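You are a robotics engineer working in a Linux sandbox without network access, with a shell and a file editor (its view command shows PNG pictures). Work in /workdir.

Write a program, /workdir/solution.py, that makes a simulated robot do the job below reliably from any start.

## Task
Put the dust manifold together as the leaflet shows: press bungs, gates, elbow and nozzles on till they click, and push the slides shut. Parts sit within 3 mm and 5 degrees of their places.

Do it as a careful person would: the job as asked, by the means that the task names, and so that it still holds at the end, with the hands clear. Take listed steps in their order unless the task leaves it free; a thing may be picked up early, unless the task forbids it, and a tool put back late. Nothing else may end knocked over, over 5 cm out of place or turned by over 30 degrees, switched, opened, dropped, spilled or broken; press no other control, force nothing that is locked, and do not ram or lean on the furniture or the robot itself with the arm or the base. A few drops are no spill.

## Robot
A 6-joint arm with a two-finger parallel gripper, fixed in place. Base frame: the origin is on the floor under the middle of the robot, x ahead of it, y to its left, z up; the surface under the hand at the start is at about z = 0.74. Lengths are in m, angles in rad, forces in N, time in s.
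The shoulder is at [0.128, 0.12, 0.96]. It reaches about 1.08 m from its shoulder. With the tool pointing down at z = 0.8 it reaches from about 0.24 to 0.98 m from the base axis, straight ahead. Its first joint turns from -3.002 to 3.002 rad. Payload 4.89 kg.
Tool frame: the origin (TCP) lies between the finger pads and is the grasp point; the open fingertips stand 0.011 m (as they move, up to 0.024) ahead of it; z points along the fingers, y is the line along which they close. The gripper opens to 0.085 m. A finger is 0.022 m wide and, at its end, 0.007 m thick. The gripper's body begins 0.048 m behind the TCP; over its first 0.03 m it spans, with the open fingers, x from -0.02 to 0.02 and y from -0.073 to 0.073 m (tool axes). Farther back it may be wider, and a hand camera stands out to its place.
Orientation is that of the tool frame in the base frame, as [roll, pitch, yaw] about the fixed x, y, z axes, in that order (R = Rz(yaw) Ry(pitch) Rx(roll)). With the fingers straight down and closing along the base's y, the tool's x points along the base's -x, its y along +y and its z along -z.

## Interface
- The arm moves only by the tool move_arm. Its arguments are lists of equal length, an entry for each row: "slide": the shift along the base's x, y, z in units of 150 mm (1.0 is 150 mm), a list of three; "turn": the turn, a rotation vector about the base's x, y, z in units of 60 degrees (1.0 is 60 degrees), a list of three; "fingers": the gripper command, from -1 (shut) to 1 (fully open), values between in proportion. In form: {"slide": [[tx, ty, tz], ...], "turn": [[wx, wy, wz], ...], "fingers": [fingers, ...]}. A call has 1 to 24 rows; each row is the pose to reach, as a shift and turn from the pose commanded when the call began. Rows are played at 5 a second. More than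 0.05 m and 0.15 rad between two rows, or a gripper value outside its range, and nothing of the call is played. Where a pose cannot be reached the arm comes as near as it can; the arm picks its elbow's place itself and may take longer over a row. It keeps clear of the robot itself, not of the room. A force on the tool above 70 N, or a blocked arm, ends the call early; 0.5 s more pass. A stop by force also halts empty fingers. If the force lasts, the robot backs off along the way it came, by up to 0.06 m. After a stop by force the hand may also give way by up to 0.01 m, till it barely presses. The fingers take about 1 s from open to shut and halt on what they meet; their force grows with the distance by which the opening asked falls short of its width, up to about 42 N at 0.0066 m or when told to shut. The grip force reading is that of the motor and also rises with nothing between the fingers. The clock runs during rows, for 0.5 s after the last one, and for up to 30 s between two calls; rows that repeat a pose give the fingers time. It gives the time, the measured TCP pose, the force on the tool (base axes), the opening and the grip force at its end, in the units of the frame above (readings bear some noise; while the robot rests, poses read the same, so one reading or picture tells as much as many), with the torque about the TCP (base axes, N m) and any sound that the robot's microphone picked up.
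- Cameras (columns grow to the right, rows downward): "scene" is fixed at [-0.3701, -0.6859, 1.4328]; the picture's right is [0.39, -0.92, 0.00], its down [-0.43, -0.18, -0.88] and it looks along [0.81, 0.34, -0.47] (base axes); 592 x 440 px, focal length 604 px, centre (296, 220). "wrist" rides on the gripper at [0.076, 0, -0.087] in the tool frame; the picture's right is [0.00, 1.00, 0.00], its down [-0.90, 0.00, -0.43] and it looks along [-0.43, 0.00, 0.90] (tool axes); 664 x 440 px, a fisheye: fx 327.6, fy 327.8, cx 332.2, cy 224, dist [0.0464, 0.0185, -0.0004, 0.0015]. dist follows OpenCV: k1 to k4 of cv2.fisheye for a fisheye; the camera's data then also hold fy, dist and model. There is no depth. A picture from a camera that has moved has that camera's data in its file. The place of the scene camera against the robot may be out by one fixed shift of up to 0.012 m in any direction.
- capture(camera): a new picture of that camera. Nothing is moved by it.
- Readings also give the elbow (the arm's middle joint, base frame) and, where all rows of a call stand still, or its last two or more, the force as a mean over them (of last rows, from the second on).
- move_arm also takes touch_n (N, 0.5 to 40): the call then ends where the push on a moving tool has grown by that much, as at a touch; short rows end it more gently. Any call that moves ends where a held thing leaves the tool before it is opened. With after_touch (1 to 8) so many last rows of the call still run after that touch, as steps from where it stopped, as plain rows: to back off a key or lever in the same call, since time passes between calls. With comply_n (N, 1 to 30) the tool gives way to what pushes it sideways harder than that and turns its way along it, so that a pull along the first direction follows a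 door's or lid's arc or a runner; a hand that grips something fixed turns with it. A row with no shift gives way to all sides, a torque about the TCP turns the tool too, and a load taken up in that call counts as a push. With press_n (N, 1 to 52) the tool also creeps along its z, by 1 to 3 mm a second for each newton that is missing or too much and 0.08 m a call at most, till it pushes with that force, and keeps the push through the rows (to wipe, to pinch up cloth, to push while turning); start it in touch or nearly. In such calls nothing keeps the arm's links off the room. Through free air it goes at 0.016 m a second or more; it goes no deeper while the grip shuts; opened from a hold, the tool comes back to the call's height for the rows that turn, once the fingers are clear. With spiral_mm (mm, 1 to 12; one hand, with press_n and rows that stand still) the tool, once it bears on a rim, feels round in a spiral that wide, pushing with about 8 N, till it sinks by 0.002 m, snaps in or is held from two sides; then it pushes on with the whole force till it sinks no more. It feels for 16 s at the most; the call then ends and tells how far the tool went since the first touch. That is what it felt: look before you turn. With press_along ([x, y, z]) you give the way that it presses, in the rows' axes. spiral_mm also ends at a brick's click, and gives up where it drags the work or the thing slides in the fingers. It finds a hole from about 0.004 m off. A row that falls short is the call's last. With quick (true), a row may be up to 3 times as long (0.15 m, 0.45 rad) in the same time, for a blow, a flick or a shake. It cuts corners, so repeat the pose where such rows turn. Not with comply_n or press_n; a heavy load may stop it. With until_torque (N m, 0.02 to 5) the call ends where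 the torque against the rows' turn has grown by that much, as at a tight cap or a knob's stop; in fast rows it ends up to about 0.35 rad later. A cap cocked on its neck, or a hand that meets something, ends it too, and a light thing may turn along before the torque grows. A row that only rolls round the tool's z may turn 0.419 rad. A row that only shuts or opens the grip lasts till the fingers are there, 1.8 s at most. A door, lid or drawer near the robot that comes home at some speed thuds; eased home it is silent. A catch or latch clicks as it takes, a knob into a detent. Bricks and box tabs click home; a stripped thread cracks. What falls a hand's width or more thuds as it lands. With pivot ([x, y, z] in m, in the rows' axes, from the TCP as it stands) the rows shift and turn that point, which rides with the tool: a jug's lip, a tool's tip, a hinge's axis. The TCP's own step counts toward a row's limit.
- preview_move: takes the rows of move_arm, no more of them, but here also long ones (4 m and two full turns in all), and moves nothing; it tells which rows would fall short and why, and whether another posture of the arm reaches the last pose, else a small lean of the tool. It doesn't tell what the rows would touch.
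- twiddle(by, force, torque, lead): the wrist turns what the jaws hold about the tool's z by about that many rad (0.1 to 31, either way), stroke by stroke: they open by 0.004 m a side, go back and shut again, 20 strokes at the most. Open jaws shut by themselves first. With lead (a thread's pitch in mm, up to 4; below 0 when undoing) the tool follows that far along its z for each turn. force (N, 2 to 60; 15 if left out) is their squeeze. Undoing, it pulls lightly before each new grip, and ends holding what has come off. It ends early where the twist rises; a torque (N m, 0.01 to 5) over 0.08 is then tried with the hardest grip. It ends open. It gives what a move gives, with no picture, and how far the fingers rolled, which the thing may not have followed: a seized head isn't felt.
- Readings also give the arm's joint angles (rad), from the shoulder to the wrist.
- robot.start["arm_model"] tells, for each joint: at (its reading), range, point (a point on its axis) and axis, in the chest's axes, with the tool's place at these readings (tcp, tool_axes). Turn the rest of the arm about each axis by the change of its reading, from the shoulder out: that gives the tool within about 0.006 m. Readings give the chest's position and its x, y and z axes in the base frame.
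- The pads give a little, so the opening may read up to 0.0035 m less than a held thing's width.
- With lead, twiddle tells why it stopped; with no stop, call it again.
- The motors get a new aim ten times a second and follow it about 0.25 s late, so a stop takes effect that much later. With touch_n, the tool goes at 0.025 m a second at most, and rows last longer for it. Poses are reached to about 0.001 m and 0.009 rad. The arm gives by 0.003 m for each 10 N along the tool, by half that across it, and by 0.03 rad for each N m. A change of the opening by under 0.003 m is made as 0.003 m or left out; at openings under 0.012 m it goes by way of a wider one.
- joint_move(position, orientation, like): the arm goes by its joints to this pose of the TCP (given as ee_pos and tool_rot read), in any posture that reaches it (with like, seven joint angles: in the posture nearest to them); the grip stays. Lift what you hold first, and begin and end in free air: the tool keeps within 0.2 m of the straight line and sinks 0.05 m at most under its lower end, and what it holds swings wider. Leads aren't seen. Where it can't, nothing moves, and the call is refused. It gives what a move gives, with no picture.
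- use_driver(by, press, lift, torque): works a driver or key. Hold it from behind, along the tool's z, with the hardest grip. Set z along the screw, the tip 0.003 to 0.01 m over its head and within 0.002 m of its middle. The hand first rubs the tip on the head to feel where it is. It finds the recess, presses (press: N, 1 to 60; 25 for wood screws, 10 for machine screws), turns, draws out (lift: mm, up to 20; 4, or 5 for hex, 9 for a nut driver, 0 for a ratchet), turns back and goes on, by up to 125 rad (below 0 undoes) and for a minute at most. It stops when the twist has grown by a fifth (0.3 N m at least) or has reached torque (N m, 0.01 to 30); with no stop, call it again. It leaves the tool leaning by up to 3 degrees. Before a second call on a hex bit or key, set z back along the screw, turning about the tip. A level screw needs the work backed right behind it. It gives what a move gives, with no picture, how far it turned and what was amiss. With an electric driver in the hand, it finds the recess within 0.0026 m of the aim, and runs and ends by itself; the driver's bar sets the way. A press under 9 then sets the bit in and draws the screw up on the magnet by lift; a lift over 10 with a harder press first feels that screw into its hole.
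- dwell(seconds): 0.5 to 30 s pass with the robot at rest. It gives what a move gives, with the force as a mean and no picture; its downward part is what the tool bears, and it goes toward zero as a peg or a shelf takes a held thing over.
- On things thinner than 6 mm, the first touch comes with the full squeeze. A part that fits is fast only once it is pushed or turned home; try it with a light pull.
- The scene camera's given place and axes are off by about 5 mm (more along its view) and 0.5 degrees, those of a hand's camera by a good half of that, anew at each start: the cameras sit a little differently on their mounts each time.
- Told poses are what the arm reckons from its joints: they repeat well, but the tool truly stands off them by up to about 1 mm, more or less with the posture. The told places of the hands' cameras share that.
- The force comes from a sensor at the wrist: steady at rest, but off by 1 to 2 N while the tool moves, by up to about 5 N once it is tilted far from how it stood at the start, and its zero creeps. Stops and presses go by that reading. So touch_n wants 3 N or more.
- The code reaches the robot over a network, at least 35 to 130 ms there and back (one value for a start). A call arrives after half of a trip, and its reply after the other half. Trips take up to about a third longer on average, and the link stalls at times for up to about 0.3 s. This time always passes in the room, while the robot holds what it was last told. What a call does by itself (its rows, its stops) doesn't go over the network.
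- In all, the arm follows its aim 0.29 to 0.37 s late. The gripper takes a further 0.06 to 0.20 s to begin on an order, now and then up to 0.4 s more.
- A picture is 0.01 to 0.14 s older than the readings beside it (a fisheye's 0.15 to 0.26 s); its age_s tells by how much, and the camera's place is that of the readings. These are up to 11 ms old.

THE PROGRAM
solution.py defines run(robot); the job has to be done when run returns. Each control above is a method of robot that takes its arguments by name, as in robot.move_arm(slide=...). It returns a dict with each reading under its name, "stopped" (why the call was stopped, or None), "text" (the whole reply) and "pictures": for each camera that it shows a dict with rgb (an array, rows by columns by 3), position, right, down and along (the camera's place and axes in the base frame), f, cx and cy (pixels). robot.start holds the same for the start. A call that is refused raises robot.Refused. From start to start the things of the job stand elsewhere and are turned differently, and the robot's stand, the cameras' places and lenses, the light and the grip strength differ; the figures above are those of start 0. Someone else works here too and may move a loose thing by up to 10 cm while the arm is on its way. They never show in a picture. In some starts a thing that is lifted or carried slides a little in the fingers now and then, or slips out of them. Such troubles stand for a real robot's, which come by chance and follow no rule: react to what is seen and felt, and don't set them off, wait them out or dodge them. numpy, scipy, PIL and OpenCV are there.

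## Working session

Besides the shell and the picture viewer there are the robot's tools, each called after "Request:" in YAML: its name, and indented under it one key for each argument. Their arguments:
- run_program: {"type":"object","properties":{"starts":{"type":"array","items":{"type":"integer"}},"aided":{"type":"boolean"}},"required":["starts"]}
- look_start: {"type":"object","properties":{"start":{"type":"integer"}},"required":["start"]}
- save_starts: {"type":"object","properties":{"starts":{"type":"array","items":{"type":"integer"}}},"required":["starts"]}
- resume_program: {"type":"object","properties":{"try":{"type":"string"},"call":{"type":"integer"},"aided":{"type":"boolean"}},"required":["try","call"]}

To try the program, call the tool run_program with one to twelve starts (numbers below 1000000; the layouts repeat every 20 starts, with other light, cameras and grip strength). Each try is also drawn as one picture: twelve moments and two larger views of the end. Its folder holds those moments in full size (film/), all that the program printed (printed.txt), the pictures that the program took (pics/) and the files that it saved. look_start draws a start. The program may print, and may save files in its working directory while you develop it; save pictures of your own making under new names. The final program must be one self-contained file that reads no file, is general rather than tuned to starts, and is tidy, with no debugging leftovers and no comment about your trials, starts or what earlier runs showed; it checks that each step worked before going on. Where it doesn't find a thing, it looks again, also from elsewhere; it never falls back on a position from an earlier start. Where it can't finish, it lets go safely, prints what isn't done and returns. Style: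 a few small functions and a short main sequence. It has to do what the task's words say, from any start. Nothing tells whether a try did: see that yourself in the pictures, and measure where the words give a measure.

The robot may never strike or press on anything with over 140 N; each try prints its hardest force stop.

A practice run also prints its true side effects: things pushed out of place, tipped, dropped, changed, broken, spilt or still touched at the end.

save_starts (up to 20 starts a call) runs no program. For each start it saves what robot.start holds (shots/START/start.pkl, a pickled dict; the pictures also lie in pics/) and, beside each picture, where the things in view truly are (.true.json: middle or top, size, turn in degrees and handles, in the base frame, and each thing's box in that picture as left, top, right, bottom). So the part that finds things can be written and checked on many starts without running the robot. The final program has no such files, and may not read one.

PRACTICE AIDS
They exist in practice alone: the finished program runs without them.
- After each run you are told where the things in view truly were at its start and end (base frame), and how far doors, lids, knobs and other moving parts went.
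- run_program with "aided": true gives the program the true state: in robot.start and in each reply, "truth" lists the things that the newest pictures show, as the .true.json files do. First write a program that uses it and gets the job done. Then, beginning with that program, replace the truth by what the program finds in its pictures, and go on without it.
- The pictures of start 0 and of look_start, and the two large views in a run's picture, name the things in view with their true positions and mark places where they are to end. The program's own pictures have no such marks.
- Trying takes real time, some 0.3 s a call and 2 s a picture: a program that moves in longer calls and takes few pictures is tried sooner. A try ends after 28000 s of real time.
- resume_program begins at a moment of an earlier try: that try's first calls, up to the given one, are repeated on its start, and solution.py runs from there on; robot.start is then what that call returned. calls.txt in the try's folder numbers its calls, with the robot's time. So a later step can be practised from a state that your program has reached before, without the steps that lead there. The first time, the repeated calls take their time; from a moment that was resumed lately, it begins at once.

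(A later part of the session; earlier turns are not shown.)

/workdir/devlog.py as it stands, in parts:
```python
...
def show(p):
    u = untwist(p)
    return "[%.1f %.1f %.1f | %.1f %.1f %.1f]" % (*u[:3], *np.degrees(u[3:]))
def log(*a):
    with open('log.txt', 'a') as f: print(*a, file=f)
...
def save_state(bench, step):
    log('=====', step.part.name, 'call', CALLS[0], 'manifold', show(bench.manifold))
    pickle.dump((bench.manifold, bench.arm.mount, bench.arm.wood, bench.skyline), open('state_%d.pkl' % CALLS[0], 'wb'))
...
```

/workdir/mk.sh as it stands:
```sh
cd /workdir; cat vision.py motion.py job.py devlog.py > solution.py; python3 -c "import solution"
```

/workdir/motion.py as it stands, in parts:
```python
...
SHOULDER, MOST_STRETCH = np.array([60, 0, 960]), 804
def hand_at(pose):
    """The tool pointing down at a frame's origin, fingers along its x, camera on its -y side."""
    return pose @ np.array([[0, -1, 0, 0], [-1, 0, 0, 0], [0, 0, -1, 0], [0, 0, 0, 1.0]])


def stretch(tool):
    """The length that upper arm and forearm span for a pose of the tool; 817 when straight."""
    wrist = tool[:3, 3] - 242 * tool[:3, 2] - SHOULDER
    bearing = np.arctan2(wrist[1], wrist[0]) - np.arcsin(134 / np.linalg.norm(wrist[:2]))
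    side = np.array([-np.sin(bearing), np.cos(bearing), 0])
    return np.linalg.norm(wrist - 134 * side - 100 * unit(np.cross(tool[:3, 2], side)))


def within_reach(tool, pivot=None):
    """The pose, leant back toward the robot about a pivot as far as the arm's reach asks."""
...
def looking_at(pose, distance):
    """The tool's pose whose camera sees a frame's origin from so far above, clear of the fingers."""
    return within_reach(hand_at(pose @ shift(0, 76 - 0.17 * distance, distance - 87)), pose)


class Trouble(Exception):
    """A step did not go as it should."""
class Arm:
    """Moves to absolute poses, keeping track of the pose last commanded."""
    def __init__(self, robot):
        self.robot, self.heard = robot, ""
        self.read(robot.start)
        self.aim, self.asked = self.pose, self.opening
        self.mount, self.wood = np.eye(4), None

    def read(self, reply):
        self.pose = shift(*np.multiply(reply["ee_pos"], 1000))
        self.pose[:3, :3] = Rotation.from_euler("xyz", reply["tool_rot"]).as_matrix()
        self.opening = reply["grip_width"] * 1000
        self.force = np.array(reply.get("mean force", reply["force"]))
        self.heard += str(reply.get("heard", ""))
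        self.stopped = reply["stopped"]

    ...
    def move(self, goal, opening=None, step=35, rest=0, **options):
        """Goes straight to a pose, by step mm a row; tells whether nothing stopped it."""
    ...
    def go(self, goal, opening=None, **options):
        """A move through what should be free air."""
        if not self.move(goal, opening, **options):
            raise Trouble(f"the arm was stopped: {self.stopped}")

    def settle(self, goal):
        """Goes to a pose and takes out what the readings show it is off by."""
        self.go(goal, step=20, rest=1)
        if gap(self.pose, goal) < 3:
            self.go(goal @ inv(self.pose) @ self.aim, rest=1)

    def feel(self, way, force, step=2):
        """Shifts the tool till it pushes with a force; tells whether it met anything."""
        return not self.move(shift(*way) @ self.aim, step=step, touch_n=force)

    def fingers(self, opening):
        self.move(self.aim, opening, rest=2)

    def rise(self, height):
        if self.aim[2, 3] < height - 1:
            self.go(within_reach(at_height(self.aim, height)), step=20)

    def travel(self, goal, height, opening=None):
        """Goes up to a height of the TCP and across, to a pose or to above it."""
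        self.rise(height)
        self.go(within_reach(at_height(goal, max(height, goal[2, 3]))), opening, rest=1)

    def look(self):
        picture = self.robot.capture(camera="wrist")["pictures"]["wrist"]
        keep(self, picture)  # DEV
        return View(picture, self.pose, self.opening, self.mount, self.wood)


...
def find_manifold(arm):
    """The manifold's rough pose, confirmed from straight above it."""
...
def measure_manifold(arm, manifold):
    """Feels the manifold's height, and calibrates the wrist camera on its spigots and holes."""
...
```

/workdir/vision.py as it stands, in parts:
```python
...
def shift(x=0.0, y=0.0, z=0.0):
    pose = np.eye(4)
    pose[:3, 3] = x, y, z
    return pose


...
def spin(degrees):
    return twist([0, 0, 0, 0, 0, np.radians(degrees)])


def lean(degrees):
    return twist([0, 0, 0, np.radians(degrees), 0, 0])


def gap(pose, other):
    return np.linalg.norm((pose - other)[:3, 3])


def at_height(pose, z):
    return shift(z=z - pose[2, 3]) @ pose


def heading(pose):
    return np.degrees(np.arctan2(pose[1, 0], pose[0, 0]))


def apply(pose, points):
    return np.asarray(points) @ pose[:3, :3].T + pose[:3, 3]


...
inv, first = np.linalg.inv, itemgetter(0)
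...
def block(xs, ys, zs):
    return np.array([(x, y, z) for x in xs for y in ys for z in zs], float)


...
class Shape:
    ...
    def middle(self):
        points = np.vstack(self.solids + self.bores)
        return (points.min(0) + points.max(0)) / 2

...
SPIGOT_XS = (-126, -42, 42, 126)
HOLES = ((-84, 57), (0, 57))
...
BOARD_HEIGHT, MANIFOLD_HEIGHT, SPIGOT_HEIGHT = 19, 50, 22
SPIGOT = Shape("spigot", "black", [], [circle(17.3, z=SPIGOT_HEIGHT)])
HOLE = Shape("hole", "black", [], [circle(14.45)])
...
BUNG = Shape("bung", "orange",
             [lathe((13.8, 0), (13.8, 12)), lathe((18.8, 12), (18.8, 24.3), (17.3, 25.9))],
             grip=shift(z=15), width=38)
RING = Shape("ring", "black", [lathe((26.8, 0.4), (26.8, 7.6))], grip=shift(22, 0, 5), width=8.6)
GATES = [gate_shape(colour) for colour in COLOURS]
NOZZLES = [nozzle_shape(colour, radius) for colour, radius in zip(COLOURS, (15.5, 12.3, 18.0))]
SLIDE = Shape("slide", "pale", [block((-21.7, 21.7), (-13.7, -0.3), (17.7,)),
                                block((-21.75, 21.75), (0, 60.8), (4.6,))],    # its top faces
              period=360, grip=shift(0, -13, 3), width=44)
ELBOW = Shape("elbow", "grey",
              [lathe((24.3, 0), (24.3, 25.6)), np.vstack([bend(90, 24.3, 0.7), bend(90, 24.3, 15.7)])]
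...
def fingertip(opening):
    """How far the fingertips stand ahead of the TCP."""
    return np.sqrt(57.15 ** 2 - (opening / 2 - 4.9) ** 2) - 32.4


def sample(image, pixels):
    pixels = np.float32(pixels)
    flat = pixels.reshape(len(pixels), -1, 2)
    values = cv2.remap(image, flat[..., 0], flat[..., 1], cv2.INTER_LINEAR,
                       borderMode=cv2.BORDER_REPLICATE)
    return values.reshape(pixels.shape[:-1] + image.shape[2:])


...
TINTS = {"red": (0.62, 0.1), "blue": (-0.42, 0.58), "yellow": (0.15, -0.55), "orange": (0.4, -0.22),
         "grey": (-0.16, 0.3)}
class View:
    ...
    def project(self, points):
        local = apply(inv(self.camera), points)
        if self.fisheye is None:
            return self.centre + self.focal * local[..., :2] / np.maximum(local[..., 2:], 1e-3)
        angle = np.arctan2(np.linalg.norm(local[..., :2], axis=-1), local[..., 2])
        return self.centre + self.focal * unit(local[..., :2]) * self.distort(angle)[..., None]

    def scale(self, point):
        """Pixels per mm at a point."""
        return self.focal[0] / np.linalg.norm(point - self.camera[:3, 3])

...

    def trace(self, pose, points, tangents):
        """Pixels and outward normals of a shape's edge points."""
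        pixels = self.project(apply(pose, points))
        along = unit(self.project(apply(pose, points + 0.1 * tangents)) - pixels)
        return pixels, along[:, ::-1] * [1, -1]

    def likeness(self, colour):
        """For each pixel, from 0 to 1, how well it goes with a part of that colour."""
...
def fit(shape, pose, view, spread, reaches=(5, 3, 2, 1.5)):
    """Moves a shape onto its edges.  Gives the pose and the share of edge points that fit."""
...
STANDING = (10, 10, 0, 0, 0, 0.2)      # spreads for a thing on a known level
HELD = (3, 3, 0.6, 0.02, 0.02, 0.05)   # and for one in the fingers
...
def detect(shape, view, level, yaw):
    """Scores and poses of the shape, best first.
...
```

```bash
cd /workdir
python3 - <<'E'
s=open('vision.py').read()
s=s.replace('''ELBOW = Shape(''','''HANDLE = Shape("slide", "pale", SLIDE.solids[:1], period=360)
ELBOW = Shape(''')
open('vision.py','w').write(s)
s=open('motion.py').read()
a=s.index('    def settle'); b=s.index('    def feel')
s=s[:a]+s[b:]
s=s.replace("        self.mount, self.wood = np.eye(4), None\n","        self.mount, self.wood = np.eye(4), None\n        self.held = None    # the pose, in the tool's frame, of what the fingers hold\n")
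s=s.replace('''        trace(self''','''        if "left the tool" in str(self.stopped):
            self.held = None
        trace(self''')
s=s.replace('''    def fingers(self, opening):
        self.move(self.aim, opening, rest=2)
''','''    def fingers(self, opening):
        self.move(self.aim, opening, rest=2)

    def release(self, opening):
        self.held = None
        self.fingers(opening)

    def part(self):
        """The pose of what the fingers hold."""
        if self.held is None:
            raise Trouble("it slipped out of the fingers")
        return self.pose @ self.held

    def hand_for(self, pose):
        """The tool's pose that brings what the fingers hold to a pose."""
        return pose @ inv(self.part()) @ self.pose
''')
s=s.replace('''            raise Trouble(f"the arm was stopped: {self.stopped}")''','''            raise Trouble(f"the arm {self.stopped}")''')
open('motion.py','w').write(s)
E
cat > job.py <<'E'


# ------------------------------------------------------------------ the bench

GOOD = 0.38     # the score from which a part counts as seen


class Bench:
    """What is known of the manifold and of the parts round it."""

    def __init__(self, arm, manifold):
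        self.arm, self.manifold = arm, manifold
        self.views, self.taken, self.bare = [], [], None
        self.skyline = manifold[2, 3] - MANIFOLD_HEIGHT + ELBOW.height + 10

    def level(self, point):
        """The height of board or table at a point; None on the manifold and off the bench."""
        x, y, _ = apply(inv(self.manifold), point)
        if abs(x) < 185 and -45 < y < 100 or abs(x) > 480 or not -260 < y < 170:
            return None
        on_board = abs(x) < 390 and -206 < y < 114
        return self.manifold[2, 3] - MANIFOLD_HEIGHT - (0 if on_board else BOARD_HEIGHT)

    def loose(self, shape, view):
        """Scores and poses of the loose parts of a shape in a view."""
        def level(point):
            return self.level(point) if view.scale(point) > 0.7 else None
        yaw = heading(self.manifold @ inv(shape.grip))
        return [entry for entry in detect(shape, view, level, yaw) if entry[0] > GOOD]

    def survey(self, y):
        """Looks along the board, and picks a bare place in front of the manifold."""
        self.views, self.taken = [], []
        for x in (-280, 0, 280):
            self.arm.travel(looking_at(self.manifold @ shift(x, y, -MANIFOLD_HEIGHT), 330),
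                            self.skyline + 40, 85)
            self.views.append(self.arm.look())
        places = [self.manifold @ shift(x, -162, -MANIFOLD_HEIGHT) for x in (-168, -84, 0, 84)]
        self.bare = min(places, key=lambda place: round(clutter(self.views[1], place), 1))

    def find(self, shape):
        """Where the nearest loose part of a shape stands; looks round again if none is known."""
        for y in (None, -70, 20, -160):
            if y is not None:
                self.survey(y)
            found = [(score, pose) for view in self.views for score, pose in self.loose(shape, view)
                     if all(gap(pose @ shift(*shape.middle), gone) > 35 for gone in self.taken)]
            log('find', shape.name, [('%.2f' % s, self.local(p)) for s, p in found][:3])  # DEV
            if found:
                best = max(found, key=first)[0]
                return min((pose for score, pose in found if score > 0.6 * best),
                           key=lambda pose: gap(pose, shift(*SHOULDER)))
        raise Trouble("it is nowhere to be seen")

    def local(self, pose):  # DEV
        return show(inv(self.manifold) @ pose)  # DEV


def clutter(view, place):
    """The share of the board round a place that is covered by some part."""
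    pixels = view.project(apply(place, block(range(-55, 56, 5), range(-35, 31, 5), [0])))
    return np.max([sample(view.likeness(colour), pixels) for colour in (*TINTS, "pale")], 0).mean()


# ------------------------------------------------------------------ picking up

def grasp_for(shape, pose):
    """The tool's pose in a part's frame, and whether it has to lean to reach the part."""
    for tilt in (0, 20, 25, 30, 35, 40, 45):
        tips = shape.grip
        if tilt and shape is SLIDE:     # across the handle's diagonal, which gains reach
            tips = shift(0, -7, 3 + 11 * np.sin(np.radians(tilt))) @ spin(18) @ shift(y=3)
        grasp = hand_at(tips @ lean(tilt) @ shift(z=fingertip(shape.width)))
        if stretch(pose @ grasp) < MOST_STRETCH:
            return grasp, tilt > 0
    raise Trouble("it is out of reach")


def gape(shape):
    return 20 if shape is RING else shape.width + 20


def hover_over(bench, shape):
    """Brings the open hand over a loose part and gives the part's pose as seen from there."""
    arm, pose = bench.arm, bench.find(shape)
    for _ in range(6):
        arm.travel(pose @ grasp_for(shape, pose)[0], bench.skyline + 25, 85)
        near = [seen for _, seen in bench.loose(shape, arm.look()) if gap(seen, pose) < 70]
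        log('hover', shape.name, [bench.local(p) for p in near])  # DEV
        if not near:
            bench.views = []
            pose = bench.find(shape)
            continue
        before, pose = pose, min(near, key=lambda seen: gap(seen, pose))
        if gap(before, pose) < 8:
            return pose
    raise Trouble("it is not where it was seen")


def pick_up(bench, shape):
    """Grips a loose part; tells whether the tool had to lean for it."""
    arm, pose = bench.arm, hover_over(bench, shape)
    grasp, leaning = grasp_for(shape, pose)
    over = max(shape.height - shape.grip[2, 3] + 12, 35 if leaning else 25)
    arm.go(within_reach(shift(z=over) @ pose @ grasp), max(gape(shape), 64), step=20, rest=1)
    pose, share = fit(shape, pose, arm.look(), STANDING)
    log('near', bench.local(pose), round(share, 2), leaning)  # DEV
    if share < 0.5:
        raise Trouble("it has moved")
    arm.go(shift(z=over) @ pose @ grasp, gape(shape), rest=3 * (shape is RING))
    if shape is RING:
        pinch_ring(arm, (pose @ grasp)[2, 3])
    elif arm.feel((0, 0, -over), 6, step=4):
        raise Trouble("the fingers met something on the way down")
    else:
        arm.fingers(0)
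    if not -3 < arm.opening - shape.width < 4:
        raise Trouble("the fingers missed it")
    bench.taken.append(pose @ shift(*shape.middle))
    arm.held = inv(arm.pose) @ pose
    arm.held[1, 3] = inv(grasp)[1, 3]
    return leaning


def pinch_ring(arm, height):
    """Takes a ring by the top of its wall, one fingertip resting on the disc inside it."""
    if not arm.feel((0, 0, height - 9 - arm.aim[2, 3]), 4) or arm.pose[2, 3] > height + 2:
        raise Trouble("the fingers did not come down beside its wall")
    on_disc = arm.pose[2, 3] > height - 3
    arm.move(shift(z=-2 if on_disc else 3) @ arm.aim, 13, rest=2)
    arm.fingers(7)


def carry(bench, shape, hand):
    """Takes the held part over everything else, to above a pose of the tool."""
    bench.arm.travel(hand, bench.skyline + shape.grip[2, 3] + fingertip(shape.width))


def see_held(arm, shape, view):
    """Corrects the held part's pose in the fingers from a picture."""
    def fitted(slip):
        return fit(shape, arm.part() @ slip, view, HELD, (9, 6, 4, 3, 2, 1.5))[::-1]

    share, pose = fitted(shift())
    if share < 0.7:
        slips = [shift(*apply(spin(heading(shape.grip)), (0, y, z)))
                 for y in (-8, -4, 0, 4, 8) for z in (0, -5, -10)]
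        share, pose = max(map(fitted, slips), key=first)
    log('held', show(inv(arm.part()) @ pose), round(share, 2))  # DEV
    if share < 0.45:
        raise Trouble("it is not in the fingers as it should be")
    arm.held = inv(arm.pose) @ pose


def set_down(bench, shape):
    """Stands the held part on a bare place of the board."""
    arm = bench.arm
    hand = arm.hand_for(bench.bare @ spin(-heading(shape.grip)) @ shift(y=-shape.middle[1]))
    carry(bench, shape, hand)
    arm.go(shift(z=45) @ hand, step=20)
    arm.feel((0, 0, -50), 4, step=3)
    arm.release(gape(shape))
    arm.rise(bench.skyline + 25)
    arm.travel(looking_at(bench.bare, 240), bench.skyline + 25, 85)
    bench.views.append(arm.look())
    bench.taken = [gone for gone in bench.taken if gap(gone, bench.bare) > 70]


# ------------------------------------------------------------------ fitting parts

@dataclass
class Step:
    part: Shape
    seat: Shape             # what it goes on or into
    seat_at: np.ndarray     # in the manifold's frame
    part_at: np.ndarray     # in the seat's frame
    fitter: object


def sight_seat(bench, step):
    """Looks past the held part at its seat; gives the pose that the part is to have."""
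    arm, seat = bench.arm, bench.manifold @ step.seat_at
    carry(bench, step.part, hand_at(seat @ spin(heading(step.part.grip)) @ shift(70, 25)))
    view = arm.look()
    see_held(arm, step.part, view)
    seen, share = fit(step.seat, seat, view, STANDING, (9, 6, 4, 3, 2, 1.5))
    log('seat', show(inv(seat) @ seen), round(share, 2))  # DEV
    if share < 0.5:
        raise Trouble(f"the {step.seat.name} is not where it should be")
    bench.manifold = shift(*(seen - seat)[:3, 3]) @ bench.manifold
    return seen @ step.part_at


def bring(bench, shape, pose):
    """Holds the part at a pose, allowing for how it sits in the fingers."""
    arm = bench.arm
    carry(bench, shape, arm.hand_for(pose))
    arm.go(arm.hand_for(shift(z=8) @ pose), step=15, rest=1)
    see_held(arm, shape, arm.look())
    arm.go(arm.hand_for(pose), step=5, rest=1)


def offset(pose, home):
    return (inv(home) @ pose)[:3, 3]


PROBES = [(0, 0), (0, 1), (0, -1), (1, 0), (-1, 0), (1, 1), (-1, 1), (1, -1), (-1, -1), (0, 2), (0, -2)]


def press_on(bench, shape, home):
    """Lowers a push fit into its seat and presses till it clicks."""
    arm = bench.arm
    bring(bench, shape, shift(z=18) @ home)
    arm.heard = ""
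    for x, y in PROBES:
        arm.go(arm.hand_for(home @ shift(1.2 * x, 1.2 * y, 18)), step=10, rest=1)
        arm.feel((0, 0, -24), 6)
        log('bears', x, y, show(inv(home) @ arm.part()))  # DEV
        if offset(arm.part(), home)[2] < 7:
            break
    else:
        raise Trouble("it does not enter its seat")
    for force in (16, 22, 30, 40):
        if "snap" not in arm.heard:
            arm.feel((0, 0, -4 - 0.6 * force), force)
            log('pressed', force, show(inv(home) @ arm.part()), arm.heard)  # DEV
    if "snap" not in arm.heard:
        raise Trouble("it did not click")
    arm.release(shape.width + 12)
    return sits(bench, shape, home)


def push_down(bench, top, opening, force):
    """Presses the two fingertips down on the top of a part."""
    arm, hand = bench.arm, hand_at(top @ shift(z=fingertip(opening)))
    arm.travel(hand, bench.skyline + 25, opening)
    arm.go(shift(z=28) @ hand, step=20, rest=1)
    arm.feel((0, 0, -32 - 0.6 * force), force)
    log('pushed down', show(inv(hand) @ arm.pose), arm.heard)  # DEV


def lay_ring(bench, shape, home):
    """Lowers the ring round its spigot till the inner finger rests on that, and lets go."""
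    arm = bench.arm
    bring(bench, shape, shift(z=SPIGOT_HEIGHT + 3) @ home)
    arm.feel((0, 0, -13), 3, step=1)
    log('bears', show(inv(home) @ arm.part()))  # DEV
    arm.release(20)
    for yaw in (0, 90):
        if sits(bench, shape, home):
            return True
        push_down(bench, home @ shift(z=shape.height) @ spin(yaw), 44, 5)
    return sits(bench, shape, home)


def feed_slide(arm, home):
    """Feels for the slot with the blade's tip, and feeds it about half way in."""
    for x, z in PROBES:
        start = arm.hand_for(home @ shift(x, -63, z))
        arm.go(start, step=5, rest=1)
        arm.feel(12 * home[:3, 1], 4, step=1)
        log('probe', x, z, show(inv(home) @ arm.part()), arm.heard)  # DEV
        if offset(arm.part(), home)[1] > -55:
            arm.feel(22 * home[:3, 1], 5)
            log('fed', show(inv(home) @ arm.part()), arm.force @ home[:3, :3], arm.heard)  # DEV
            if offset(arm.part(), home)[1] > -42:
                return
        arm.go(start, step=5)
    raise Trouble("it does not enter its slot")


def push_in(bench, shape, home):
    """Feeds a slide into its gate, lets go, and pushes it shut with the fingertips."""
    arm = bench.arm
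    bring(bench, shape, home @ shift(y=-67))
    arm.heard = ""
    feed_slide(arm, home)
    behind = hand_at(home @ shift(0, offset(arm.part(), home)[1] - 35, 4 + fingertip(14)))
    arm.release(shape.width + 12)
    for force in (3, 5):
        arm.travel(behind, 0) if force == 3 else arm.travel(behind, bench.skyline + 25)
        arm.go(behind, 14, rest=2)
        arm.move(hand_at(home @ shift(0, -29, 4 + fingertip(14))), step=3, touch_n=5)
        arm.feel(7 * home[:3, 1], force, step=0.8)
        log('pushed', offset(arm.pose, home).round(1), arm.heard)  # DEV
        arm.go(shift(*-6 * home[:3, 1]) @ arm.aim)
        if "pop" in arm.heard:
            arm.heard = ""
            push_down(bench, home @ shift(0, 30, 21), 44, 30)
        if sits(bench, HANDLE, home):
            return True
    return False


def sits(bench, shape, home):
    """Lifts the hand off a fitted part and looks whether that sits as it should."""
    arm = bench.arm
    bench.skyline = max(bench.skyline, home[2, 3] + shape.height + 10)
    facing = spin(90 * (shape is ELBOW))
    arm.travel(looking_at(home @ shift(*shape.middle) @ facing, 190), bench.skyline + 25, 85)
    seen, share = fit(shape, home, arm.look(), STANDING)
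    log('check', show(inv(home) @ seen), round(share, 2))  # DEV
    return share > 0.6 and gap(seen, home) < 2.5


def free_hand(bench, shape):
    """After trouble: stands what is still held on the board, and takes the open hand up."""
    arm = bench.arm
    try:
        if arm.held is not None and abs(arm.opening - shape.width) < 4:
            set_down(bench, shape)
    except Trouble as trouble:
        print(f"{shape.name}: {trouble}")
    arm.release(max(gape(shape), arm.opening))
    arm.move(within_reach(at_height(arm.aim, max(arm.aim[2, 3], bench.skyline + 25))), step=20)
    bench.views = []


def fit_part(bench, step):
    """Fetches a part and fits it, trying again after trouble; tells whether it sits."""
    for _ in range(6):
        try:
            while pick_up(bench, step.part):
                set_down(bench, step.part)
            return step.fitter(bench, step.part, sight_seat(bench, step))
        except Trouble as trouble:
            print(f"{step.part.name}: {trouble}")
            log("TROUBLE", trouble)  # DEV
            bench.arm.look()  # DEV
            free_hand(bench, step.part)
    return False


def leaflet():
    """The steps, in the leaflet's order."""
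    spigots = [shift(x) for x in SPIGOT_XS]
    gates = [(gate, spigot @ shift(z=8.3)) for gate, spigot in zip(GATES, spigots)]
    return ([Step(BUNG, HOLE, shift(*at), shift(z=-12), press_on) for at in HOLES]
            + [Step(RING, SPIGOT, at, shift(), lay_ring) for at in spigots]
            + [Step(part, SPIGOT, at, shift(z=8.3), press_on)
               for part, at in zip(GATES + [ELBOW], spigots)]
            + [Step(SLIDE, *gate, shift(0, -30, 18.3), push_in) for gate in gates]
            + [Step(part, *gate, shift(z=27), press_on) for part, gate in zip(NOZZLES, gates)])


def run(robot):
    arm = Arm(robot)
    bench = Bench(arm, measure_manifold(arm, find_manifold(arm)))
    for step in leaflet():
        save_state(bench, step)  # DEV
        if not fit_part(bench, step):
            print("NOT DONE", step.part.name)
            return
    print("done")
E
cat > lg.sh <<'E'
# lg.sh RUN : compact log
grep -v '^   #' /workdir/runs/$1/log.txt | grep -v '^find' | sed -e 's/ manifold .*//' -e 's/| -\?0.0 -\?0.0 /|/g' -e 's/False//' | tr '\n' ' ' | sed 's/=====/\n/g' | cut -c1-${2:-600}
E
sh mk.sh
```

```text
(no output)
```

Request:
run_program:
  starts: [4,13]

```text
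start 4: the program ran to its end; ended at 407 s after 295 calls; force stops 0; side effects: none; picture: runs/018_start4/film.png
truly, at the start (base frame, m): sealing ring middle [0.86, -0.158, 0.763], turned -135.0 degrees; sealing ring middle [0.8, -0.218, 0.763], turned -135.0 degrees; sealing ring middle [0.741, -0.277, 0.763], turned -135.0 degrees; sealing ring middle [0.682, -0.337, 0.763], turned -135.0 degrees; gate slide middle [1.116, -0.119, 0.768], turned -135.0 degrees; gate slide middle [1.042, -0.045, 0.768], turned -135.0 degrees; gate slide middle [0.968, 0.029, 0.768], turned -135.0 degrees; red gate middle [0.993, -0.124, 0.779], turned -135.0 degrees; red hose nozzle middle [0.711, -0.534, 0.789], turned -135.0 degrees; blue gate middle [0.93, -0.06, 0.779], turned -135.0 degrees; blue hose nozzle middle [0.654, -0.477, 0.789], turned -135.0 degrees; yellow gate middle [1.057, -0.187, 0.779], turned -135.0 degrees; yellow hose nozzle middle [0.598, -0.421, 0.789], turned -135.0 degrees; pipe elbow middle [0.634, -0.585, 0.797], turned 135.0 degrees; bung middle [0.566, -0.516, 0.772], turned -135.0 degrees; bung middle [0.513, -0.463, 0.772], turned -135.0 degrees
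truly, at the end (base frame, m): sealing ring middle [0.86, -0.158, 0.763], turned -135.0 degrees; sealing ring middle [0.8, -0.218, 0.763], turned -135.0 degrees; sealing ring middle [0.741, -0.277, 0.763], turned -135.0 degrees; sealing ring middle [0.682, -0.337, 0.763], turned -135.0 degrees; gate slide middle [1.116, -0.119, 0.768], turned -135.0 degrees; gate slide middle [1.042, -0.045, 0.768], turned -135.0 degrees; gate slide middle [0.968, 0.029, 0.768], turned -135.0 degrees; red gate middle [0.993, -0.124, 0.779], turned -135.0 degrees; red hose nozzle middle [0.711, -0.534, 0.789], turned -135.0 degrees; blue gate middle [0.93, -0.06, 0.779], turned -135.0 degrees; blue hose nozzle middle [0.654, -0.477, 0.789], turned -135.0 degrees; yellow gate middle [1.057, -0.187, 0.779], turned -135.0 degrees; yellow hose nozzle middle [0.597, -0.421, 0.789], turned -135.0 degrees; pipe elbow middle [0.634, -0.585, 0.797], turned 135.0 degrees; bung middle [0.723, -0.202, 0.772], turned -124.0 degrees; bung middle [0.841, -0.083, 0.772], turned -135.0 degrees
bung: it does not enter its seat
bung: it has moved
bung: it does not enter its seat
bung: it does not enter its seat
bung: it does not enter its seat
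bung: it does not enter its seat
NOT DONE bung

start 13: the program ran to its end; ended at 554 s after 356 calls; force stops 0; side effects: none; picture: runs/018_start13/film.png
truly, at the start (base frame, m): sealing ring middle [0.648, -0.088, 0.763], turned -135.0 degrees; sealing ring middle [0.588, -0.147, 0.763], turned -135.0 degrees; sealing ring middle [0.529, -0.207, 0.763], turned -135.0 degrees; sealing ring middle [0.469, -0.266, 0.763], turned -135.0 degrees; gate slide middle [0.904, -0.049, 0.768], turned -135.0 degrees; gate slide middle [0.83, 0.026, 0.768], turned -135.0 degrees; gate slide middle [0.756, 0.1, 0.768], turned -135.0 degrees; red gate middle [0.781, -0.053, 0.779], turned -135.0 degrees; red hose nozzle middle [0.498, -0.463, 0.789], turned -135.0 degrees; blue gate middle [0.718, 0.01, 0.779], turned -135.0 degrees; blue hose nozzle middle [0.442, -0.407, 0.789], turned -135.0 degrees; yellow gate middle [0.845, -0.117, 0.779], turned -135.0 degrees; yellow hose nozzle middle [0.385, -0.35, 0.789], turned -135.0 degrees; pipe elbow middle [0.422, -0.514, 0.797], turned 135.0 degrees; bung middle [0.353, -0.446, 0.772], turned -135.0 degrees; bung middle [0.3, -0.393, 0.772], turned -135.0 degrees
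truly, at the end (base frame, m): sealing ring middle [0.538, -0.335, 0.813], turned -140.0 degrees; sealing ring middle [0.716, -0.157, 0.813], turned -137.0 degrees; gate slide middle [0.593, -0.271, 0.844], turned -135.0 degrees; gate slide middle [0.652, -0.211, 0.844], turned -135.0 degrees; gate slide middle [0.712, -0.152, 0.844], turned -135.0 degrees; red gate middle [0.716, -0.157, 0.838], turned -135.0 degrees; red hose nozzle middle [0.498, -0.463, 0.789], turned -135.0 degrees; blue gate middle [0.657, -0.216, 0.838], turned -135.0 degrees; blue hose nozzle middle [0.442, -0.407, 0.789], turned -135.0 degrees; yellow gate middle [0.597, -0.275, 0.838], turned -135.0 degrees; yellow hose nozzle middle [0.385, -0.35, 0.789], turned -135.0 degrees; pipe elbow middle [0.532, -0.34, 0.855], turned -136.0 degrees; bung middle [0.667, -0.286, 0.811], turned -135.0 degrees; bung middle [0.727, -0.227, 0.811], turned -135.0 degrees; manifold box middle [0.644, -0.263, 0.795], turned -135.0 degrees; dust manifold kit board middle [0.594, -0.212, 0.754], turned -135.0 degrees
NOT DONE slide
```

```bash
cd /workdir; ls; wc -l vision.py motion.py job.py devlog.py; cat mk.sh lg.sh
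```

```text
ba.py
ba1.py
ba2.py
ba3.py
base.py
cal0.npy
cam.py
dev.py
devlog.py
findm.py
job.py
lg.sh
mk.sh
mont.py
motion.py
pics
runs
shots
solution.py
start0
t1.py
t2.py
t3.py
t4.py
t5.py
t6.py
t7.py
t8.py
t_survey.py
v
vision.py
x1.py
  446 vision.py
  183 motion.py
  354 job.py
   28 devlog.py
 1011 total
cd /workdir; cat vision.py motion.py job.py devlog.py > solution.py; python3 -c "import solution"
# lg.sh RUN : compact log
grep -v '^   #' /workdir/runs/$1/log.txt | grep -v '^find' | sed -e 's/ manifold .*//' -e 's/| -\?0.0 -\?0.0 /|/g' -e 's/False//' | tr '\n' ' ' | sed 's/=====/\n/g' | cut -c1-${2:-600}
```

```bash
cd /workdir; cat job.py
```

```text
# ------------------------------------------------------------------ the bench

GOOD = 0.38     # the score from which a part counts as seen


class Bench:
    """What is known of the manifold and of the parts round it."""

    def __init__(self, arm, manifold):
        self.arm, self.manifold = arm, manifold
        self.views, self.taken, self.bare = [], [], None
        self.skyline = manifold[2, 3] - MANIFOLD_HEIGHT + ELBOW.height + 10

    def level(self, point):
        """The height of board or table at a point; None on the manifold and off the bench."""
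        x, y, _ = apply(inv(self.manifold), point)
        if abs(x) < 185 and -45 < y < 100 or abs(x) > 480 or not -260 < y < 170:
            return None
        on_board = abs(x) < 390 and -206 < y < 114
        return self.manifold[2, 3] - MANIFOLD_HEIGHT - (0 if on_board else BOARD_HEIGHT)

    def loose(self, shape, view):
        """Scores and poses of the loose parts of a shape in a view."""
        def level(point):
            return self.level(point) if view.scale(point) > 0.7 else None
        yaw = heading(self.manifold @ inv(shape.grip))
        return [entry for entry in detect(shape, view, level, yaw) if entry[0] > GOOD]

    def survey(self, y):
        """Looks along the board, and picks a bare place in front of the manifold."""
        self.views, self.taken = [], []
        for x in (-280, 0, 280):
            self.arm.travel(looking_at(self.manifold @ shift(x, y, -MANIFOLD_HEIGHT), 330),
                            self.skyline + 40, 85)
            self.views.append(self.arm.look())
        places = [self.manifold @ shift(x, -162, -MANIFOLD_HEIGHT) for x in (-168, -84, 0, 84)]
        self.bare = min(places, key=lambda place: round(clutter(self.views[1], place), 1))

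    def find(self, shape):
        """Where the nearest loose part of a shape stands; looks round again if none is known."""
        for y in (None, -70, 20, -160):
            if y is not None:
                self.survey(y)
            found = [(score, pose) for view in self.views for score, pose in self.loose(shape, view)
                     if all(gap(pose @ shift(*shape.middle), gone) > 35 for gone in self.taken)]
            log('find', shape.name, [('%.2f' % s, self.local(p)) for s, p in found][:3])  # DEV
            if found:
                best = max(found, key=first)[0]
                return min((pose for score, pose in found if score > 0.6 * best),
                           key=lambda pose: gap(pose, shift(*SHOULDER)))
        raise Trouble("it is nowhere to be seen")

    def local(self, pose):  # DEV
        return show(inv(self.manifold) @ pose)  # DEV


def clutter(view, place):
    """The share of the board round a place that is covered by some part."""
    pixels = view.project(apply(place, block(range(-55, 56, 5), range(-35, 31, 5), [0])))
    return np.max([sample(view.likeness(colour), pixels) for colour in (*TINTS, "pale")], 0).mean()


# ------------------------------------------------------------------ picking up

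def grasp_for(shape, pose):
    """The tool's pose in a part's frame, and whether it has to lean to reach the part."""
    for tilt in (0, 20, 25, 30, 35, 40, 45):
        tips = shape.grip
        if tilt and shape is SLIDE:     # across the handle's diagonal, which gains reach
            tips = shift(0, -7, 3 + 11 * np.sin(np.radians(tilt))) @ spin(18) @ shift(y=3)
        grasp = hand_at(tips @ lean(tilt) @ shift(z=fingertip(shape.width)))
        if stretch(pose @ grasp) < MOST_STRETCH:
            return grasp, tilt > 0
    raise Trouble("it is out of reach")


def gape(shape):
    return 20 if shape is RING else shape.width + 20


def hover_over(bench, shape):
    """Brings the open hand over a loose part and gives the part's pose as seen from there."""
    arm, pose = bench.arm, bench.find(shape)
    for _ in range(6):
        arm.travel(pose @ grasp_for(shape, pose)[0], bench.skyline + 25, 85)
        near = [seen for _, seen in bench.loose(shape, arm.look()) if gap(seen, pose) < 70]
        log('hover', shape.name, [bench.local(p) for p in near])  # DEV
        if not near:
            bench.views = []
            pose = bench.find(shape)
            continue
        before, pose = pose, min(near, key=lambda seen: gap(seen, pose))
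        if gap(before, pose) < 8:
            return pose
    raise Trouble("it is not where it was seen")


def pick_up(bench, shape):
    """Grips a loose part; tells whether the tool had to lean for it."""
    arm, pose = bench.arm, hover_over(bench, shape)
    grasp, leaning = grasp_for(shape, pose)
    over = max(shape.height - shape.grip[2, 3] + 12, 35 if leaning else 25)
    arm.go(within_reach(shift(z=over) @ pose @ grasp), max(gape(shape), 64), step=20, rest=1)
    pose, share = fit(shape, pose, arm.look(), STANDING)
    log('near', bench.local(pose), round(share, 2), leaning)  # DEV
    if share < 0.5:
        raise Trouble("it has moved")
    arm.go(shift(z=over) @ pose @ grasp, gape(shape), rest=3 * (shape is RING))
    if shape is RING:
        pinch_ring(arm, (pose @ grasp)[2, 3])
    elif arm.feel((0, 0, -over), 6, step=4):
        raise Trouble("the fingers met something on the way down")
    else:
        arm.fingers(0)
    if not -3 < arm.opening - shape.width < 4:
        raise Trouble("the fingers missed it")
    bench.taken.append(pose @ shift(*shape.middle))
    arm.held = inv(arm.pose) @ pose
    arm.held[1, 3] = inv(grasp)[1, 3]
    return leaning


def pinch_ring(arm, height):
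    """Takes a ring by the top of its wall, one fingertip resting on the disc inside it."""
    if not arm.feel((0, 0, height - 9 - arm.aim[2, 3]), 4) or arm.pose[2, 3] > height + 2:
        raise Trouble("the fingers did not come down beside its wall")
    on_disc = arm.pose[2, 3] > height - 3
    arm.move(shift(z=-2 if on_disc else 3) @ arm.aim, 13, rest=2)
    arm.fingers(7)


def carry(bench, shape, hand):
    """Takes the held part over everything else, to above a pose of the tool."""
    bench.arm.travel(hand, bench.skyline + shape.grip[2, 3] + fingertip(shape.width))


def see_held(arm, shape, view):
    """Corrects the held part's pose in the fingers from a picture."""
    def fitted(slip):
        return fit(shape, arm.part() @ slip, view, HELD, (9, 6, 4, 3, 2, 1.5))[::-1]

    share, pose = fitted(shift())
    if share < 0.7:
        slips = [shift(*apply(spin(heading(shape.grip)), (0, y, z)))
                 for y in (-8, -4, 0, 4, 8) for z in (0, -5, -10)]
        share, pose = max(map(fitted, slips), key=first)
    log('held', show(inv(arm.part()) @ pose), round(share, 2))  # DEV
    if share < 0.45:
        raise Trouble("it is not in the fingers as it should be")
    arm.held = inv(arm.pose) @ pose


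def set_down(bench, shape):
    """Stands the held part on a bare place of the board."""
    arm = bench.arm
    hand = arm.hand_for(bench.bare @ spin(-heading(shape.grip)) @ shift(y=-shape.middle[1]))
    carry(bench, shape, hand)
    arm.go(shift(z=45) @ hand, step=20)
    arm.feel((0, 0, -50), 4, step=3)
    arm.release(gape(shape))
    arm.rise(bench.skyline + 25)
    arm.travel(looking_at(bench.bare, 240), bench.skyline + 25, 85)
    bench.views.append(arm.look())
    bench.taken = [gone for gone in bench.taken if gap(gone, bench.bare) > 70]


# ------------------------------------------------------------------ fitting parts

@dataclass
class Step:
    part: Shape
    seat: Shape             # what it goes on or into
    seat_at: np.ndarray     # in the manifold's frame
    part_at: np.ndarray     # in the seat's frame
    fitter: object


def sight_seat(bench, step):
    """Looks past the held part at its seat; gives the pose that the part is to have."""
    arm, seat = bench.arm, bench.manifold @ step.seat_at
    carry(bench, step.part, hand_at(seat @ spin(heading(step.part.grip)) @ shift(70, 25)))
    view = arm.look()
    see_held(arm, step.part, view)
    seen, share = fit(step.seat, seat, view, STANDING, (9, 6, 4, 3, 2, 1.5))
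    log('seat', show(inv(seat) @ seen), round(share, 2))  # DEV
    if share < 0.5:
        raise Trouble(f"the {step.seat.name} is not where it should be")
    bench.manifold = shift(*(seen - seat)[:3, 3]) @ bench.manifold
    return seen @ step.part_at


def bring(bench, shape, pose):
    """Holds the part at a pose, allowing for how it sits in the fingers."""
    arm = bench.arm
    carry(bench, shape, arm.hand_for(pose))
    arm.go(arm.hand_for(shift(z=8) @ pose), step=15, rest=1)
    see_held(arm, shape, arm.look())
    arm.go(arm.hand_for(pose), step=5, rest=1)


def offset(pose, home):
    return (inv(home) @ pose)[:3, 3]


PROBES = [(0, 0), (0, 1), (0, -1), (1, 0), (-1, 0), (1, 1), (-1, 1), (1, -1), (-1, -1), (0, 2), (0, -2)]


def press_on(bench, shape, home):
    """Lowers a push fit into its seat and presses till it clicks."""
    arm = bench.arm
    bring(bench, shape, shift(z=18) @ home)
    arm.heard = ""
    for x, y in PROBES:
        arm.go(arm.hand_for(home @ shift(1.2 * x, 1.2 * y, 18)), step=10, rest=1)
        arm.feel((0, 0, -24), 6)
        log('bears', x, y, show(inv(home) @ arm.part()))  # DEV
        if offset(arm.part(), home)[2] < 7:
            break
    else:
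        raise Trouble("it does not enter its seat")
    for force in (16, 22, 30, 40):
        if "snap" not in arm.heard:
            arm.feel((0, 0, -4 - 0.6 * force), force)
            log('pressed', force, show(inv(home) @ arm.part()), arm.heard)  # DEV
    if "snap" not in arm.heard:
        raise Trouble("it did not click")
    arm.release(shape.width + 12)
    return sits(bench, shape, home)


def push_down(bench, top, opening, force):
    """Presses the two fingertips down on the top of a part."""
    arm, hand = bench.arm, hand_at(top @ shift(z=fingertip(opening)))
    arm.travel(hand, bench.skyline + 25, opening)
    arm.go(shift(z=28) @ hand, step=20, rest=1)
    arm.feel((0, 0, -32 - 0.6 * force), force)
    log('pushed down', show(inv(hand) @ arm.pose), arm.heard)  # DEV


def lay_ring(bench, shape, home):
    """Lowers the ring round its spigot till the inner finger rests on that, and lets go."""
    arm = bench.arm
    bring(bench, shape, shift(z=SPIGOT_HEIGHT + 3) @ home)
    arm.feel((0, 0, -13), 3, step=1)
    log('bears', show(inv(home) @ arm.part()))  # DEV
    arm.release(20)
    for yaw in (0, 90):
        if sits(bench, shape, home):
            return True
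        push_down(bench, home @ shift(z=shape.height) @ spin(yaw), 44, 5)
    return sits(bench, shape, home)


def feed_slide(arm, home):
    """Feels for the slot with the blade's tip, and feeds it about half way in."""
    for x, z in PROBES:
        start = arm.hand_for(home @ shift(x, -63, z))
        arm.go(start, step=5, rest=1)
        arm.feel(12 * home[:3, 1], 4, step=1)
        log('probe', x, z, show(inv(home) @ arm.part()), arm.heard)  # DEV
        if offset(arm.part(), home)[1] > -55:
            arm.feel(22 * home[:3, 1], 5)
            log('fed', show(inv(home) @ arm.part()), arm.force @ home[:3, :3], arm.heard)  # DEV
            if offset(arm.part(), home)[1] > -42:
                return
        arm.go(start, step=5)
    raise Trouble("it does not enter its slot")


def push_in(bench, shape, home):
    """Feeds a slide into its gate, lets go, and pushes it shut with the fingertips."""
    arm = bench.arm
    bring(bench, shape, home @ shift(y=-67))
    arm.heard = ""
    feed_slide(arm, home)
    behind = hand_at(home @ shift(0, offset(arm.part(), home)[1] - 35, 4 + fingertip(14)))
    arm.release(shape.width + 12)
    for force in (3, 5):
        arm.travel(behind, 0) if force == 3 else arm.travel(behind, bench.skyline + 25)
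        arm.go(behind, 14, rest=2)
        arm.move(hand_at(home @ shift(0, -29, 4 + fingertip(14))), step=3, touch_n=5)
        arm.feel(7 * home[:3, 1], force, step=0.8)
        log('pushed', offset(arm.pose, home).round(1), arm.heard)  # DEV
        arm.go(shift(*-6 * home[:3, 1]) @ arm.aim)
        if "pop" in arm.heard:
            arm.heard = ""
            push_down(bench, home @ shift(0, 30, 21), 44, 30)
        if sits(bench, HANDLE, home):
            return True
    return False


def sits(bench, shape, home):
    """Lifts the hand off a fitted part and looks whether that sits as it should."""
    arm = bench.arm
    bench.skyline = max(bench.skyline, home[2, 3] + shape.height + 10)
    facing = spin(90 * (shape is ELBOW))
    arm.travel(looking_at(home @ shift(*shape.middle) @ facing, 190), bench.skyline + 25, 85)
    seen, share = fit(shape, home, arm.look(), STANDING)
    log('check', show(inv(home) @ seen), round(share, 2))  # DEV
    return share > 0.6 and gap(seen, home) < 2.5


def free_hand(bench, shape):
    """After trouble: stands what is still held on the board, and takes the open hand up."""
    arm = bench.arm
    try:
        if arm.held is not None and abs(arm.opening - shape.width) < 4:
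            set_down(bench, shape)
    except Trouble as trouble:
        print(f"{shape.name}: {trouble}")
    arm.release(max(gape(shape), arm.opening))
    arm.move(within_reach(at_height(arm.aim, max(arm.aim[2, 3], bench.skyline + 25))), step=20)
    bench.views = []


def fit_part(bench, step):
    """Fetches a part and fits it, trying again after trouble; tells whether it sits."""
    for _ in range(6):
        try:
            while pick_up(bench, step.part):
                set_down(bench, step.part)
            return step.fitter(bench, step.part, sight_seat(bench, step))
        except Trouble as trouble:
            print(f"{step.part.name}: {trouble}")
            log("TROUBLE", trouble)  # DEV
            bench.arm.look()  # DEV
            free_hand(bench, step.part)
    return False


def leaflet():
    """The steps, in the leaflet's order."""
    spigots = [shift(x) for x in SPIGOT_XS]
    gates = [(gate, spigot @ shift(z=8.3)) for gate, spigot in zip(GATES, spigots)]
    return ([Step(BUNG, HOLE, shift(*at), shift(z=-12), press_on) for at in HOLES]
            + [Step(RING, SPIGOT, at, shift(), lay_ring) for at in spigots]
            + [Step(part, SPIGOT, at, shift(z=8.3), press_on)
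               for part, at in zip(GATES + [ELBOW], spigots)]
            + [Step(SLIDE, *gate, shift(0, -30, 18.3), push_in) for gate in gates]
            + [Step(part, *gate, shift(z=27), press_on) for part, gate in zip(NOZZLES, gates)])


def run(robot):
    arm = Arm(robot)
    bench = Bench(arm, measure_manifold(arm, find_manifold(arm)))
    for step in leaflet():
        save_state(bench, step)  # DEV
        if not fit_part(bench, step):
            print("NOT DONE", step.part.name)
            return
    print("done")
```

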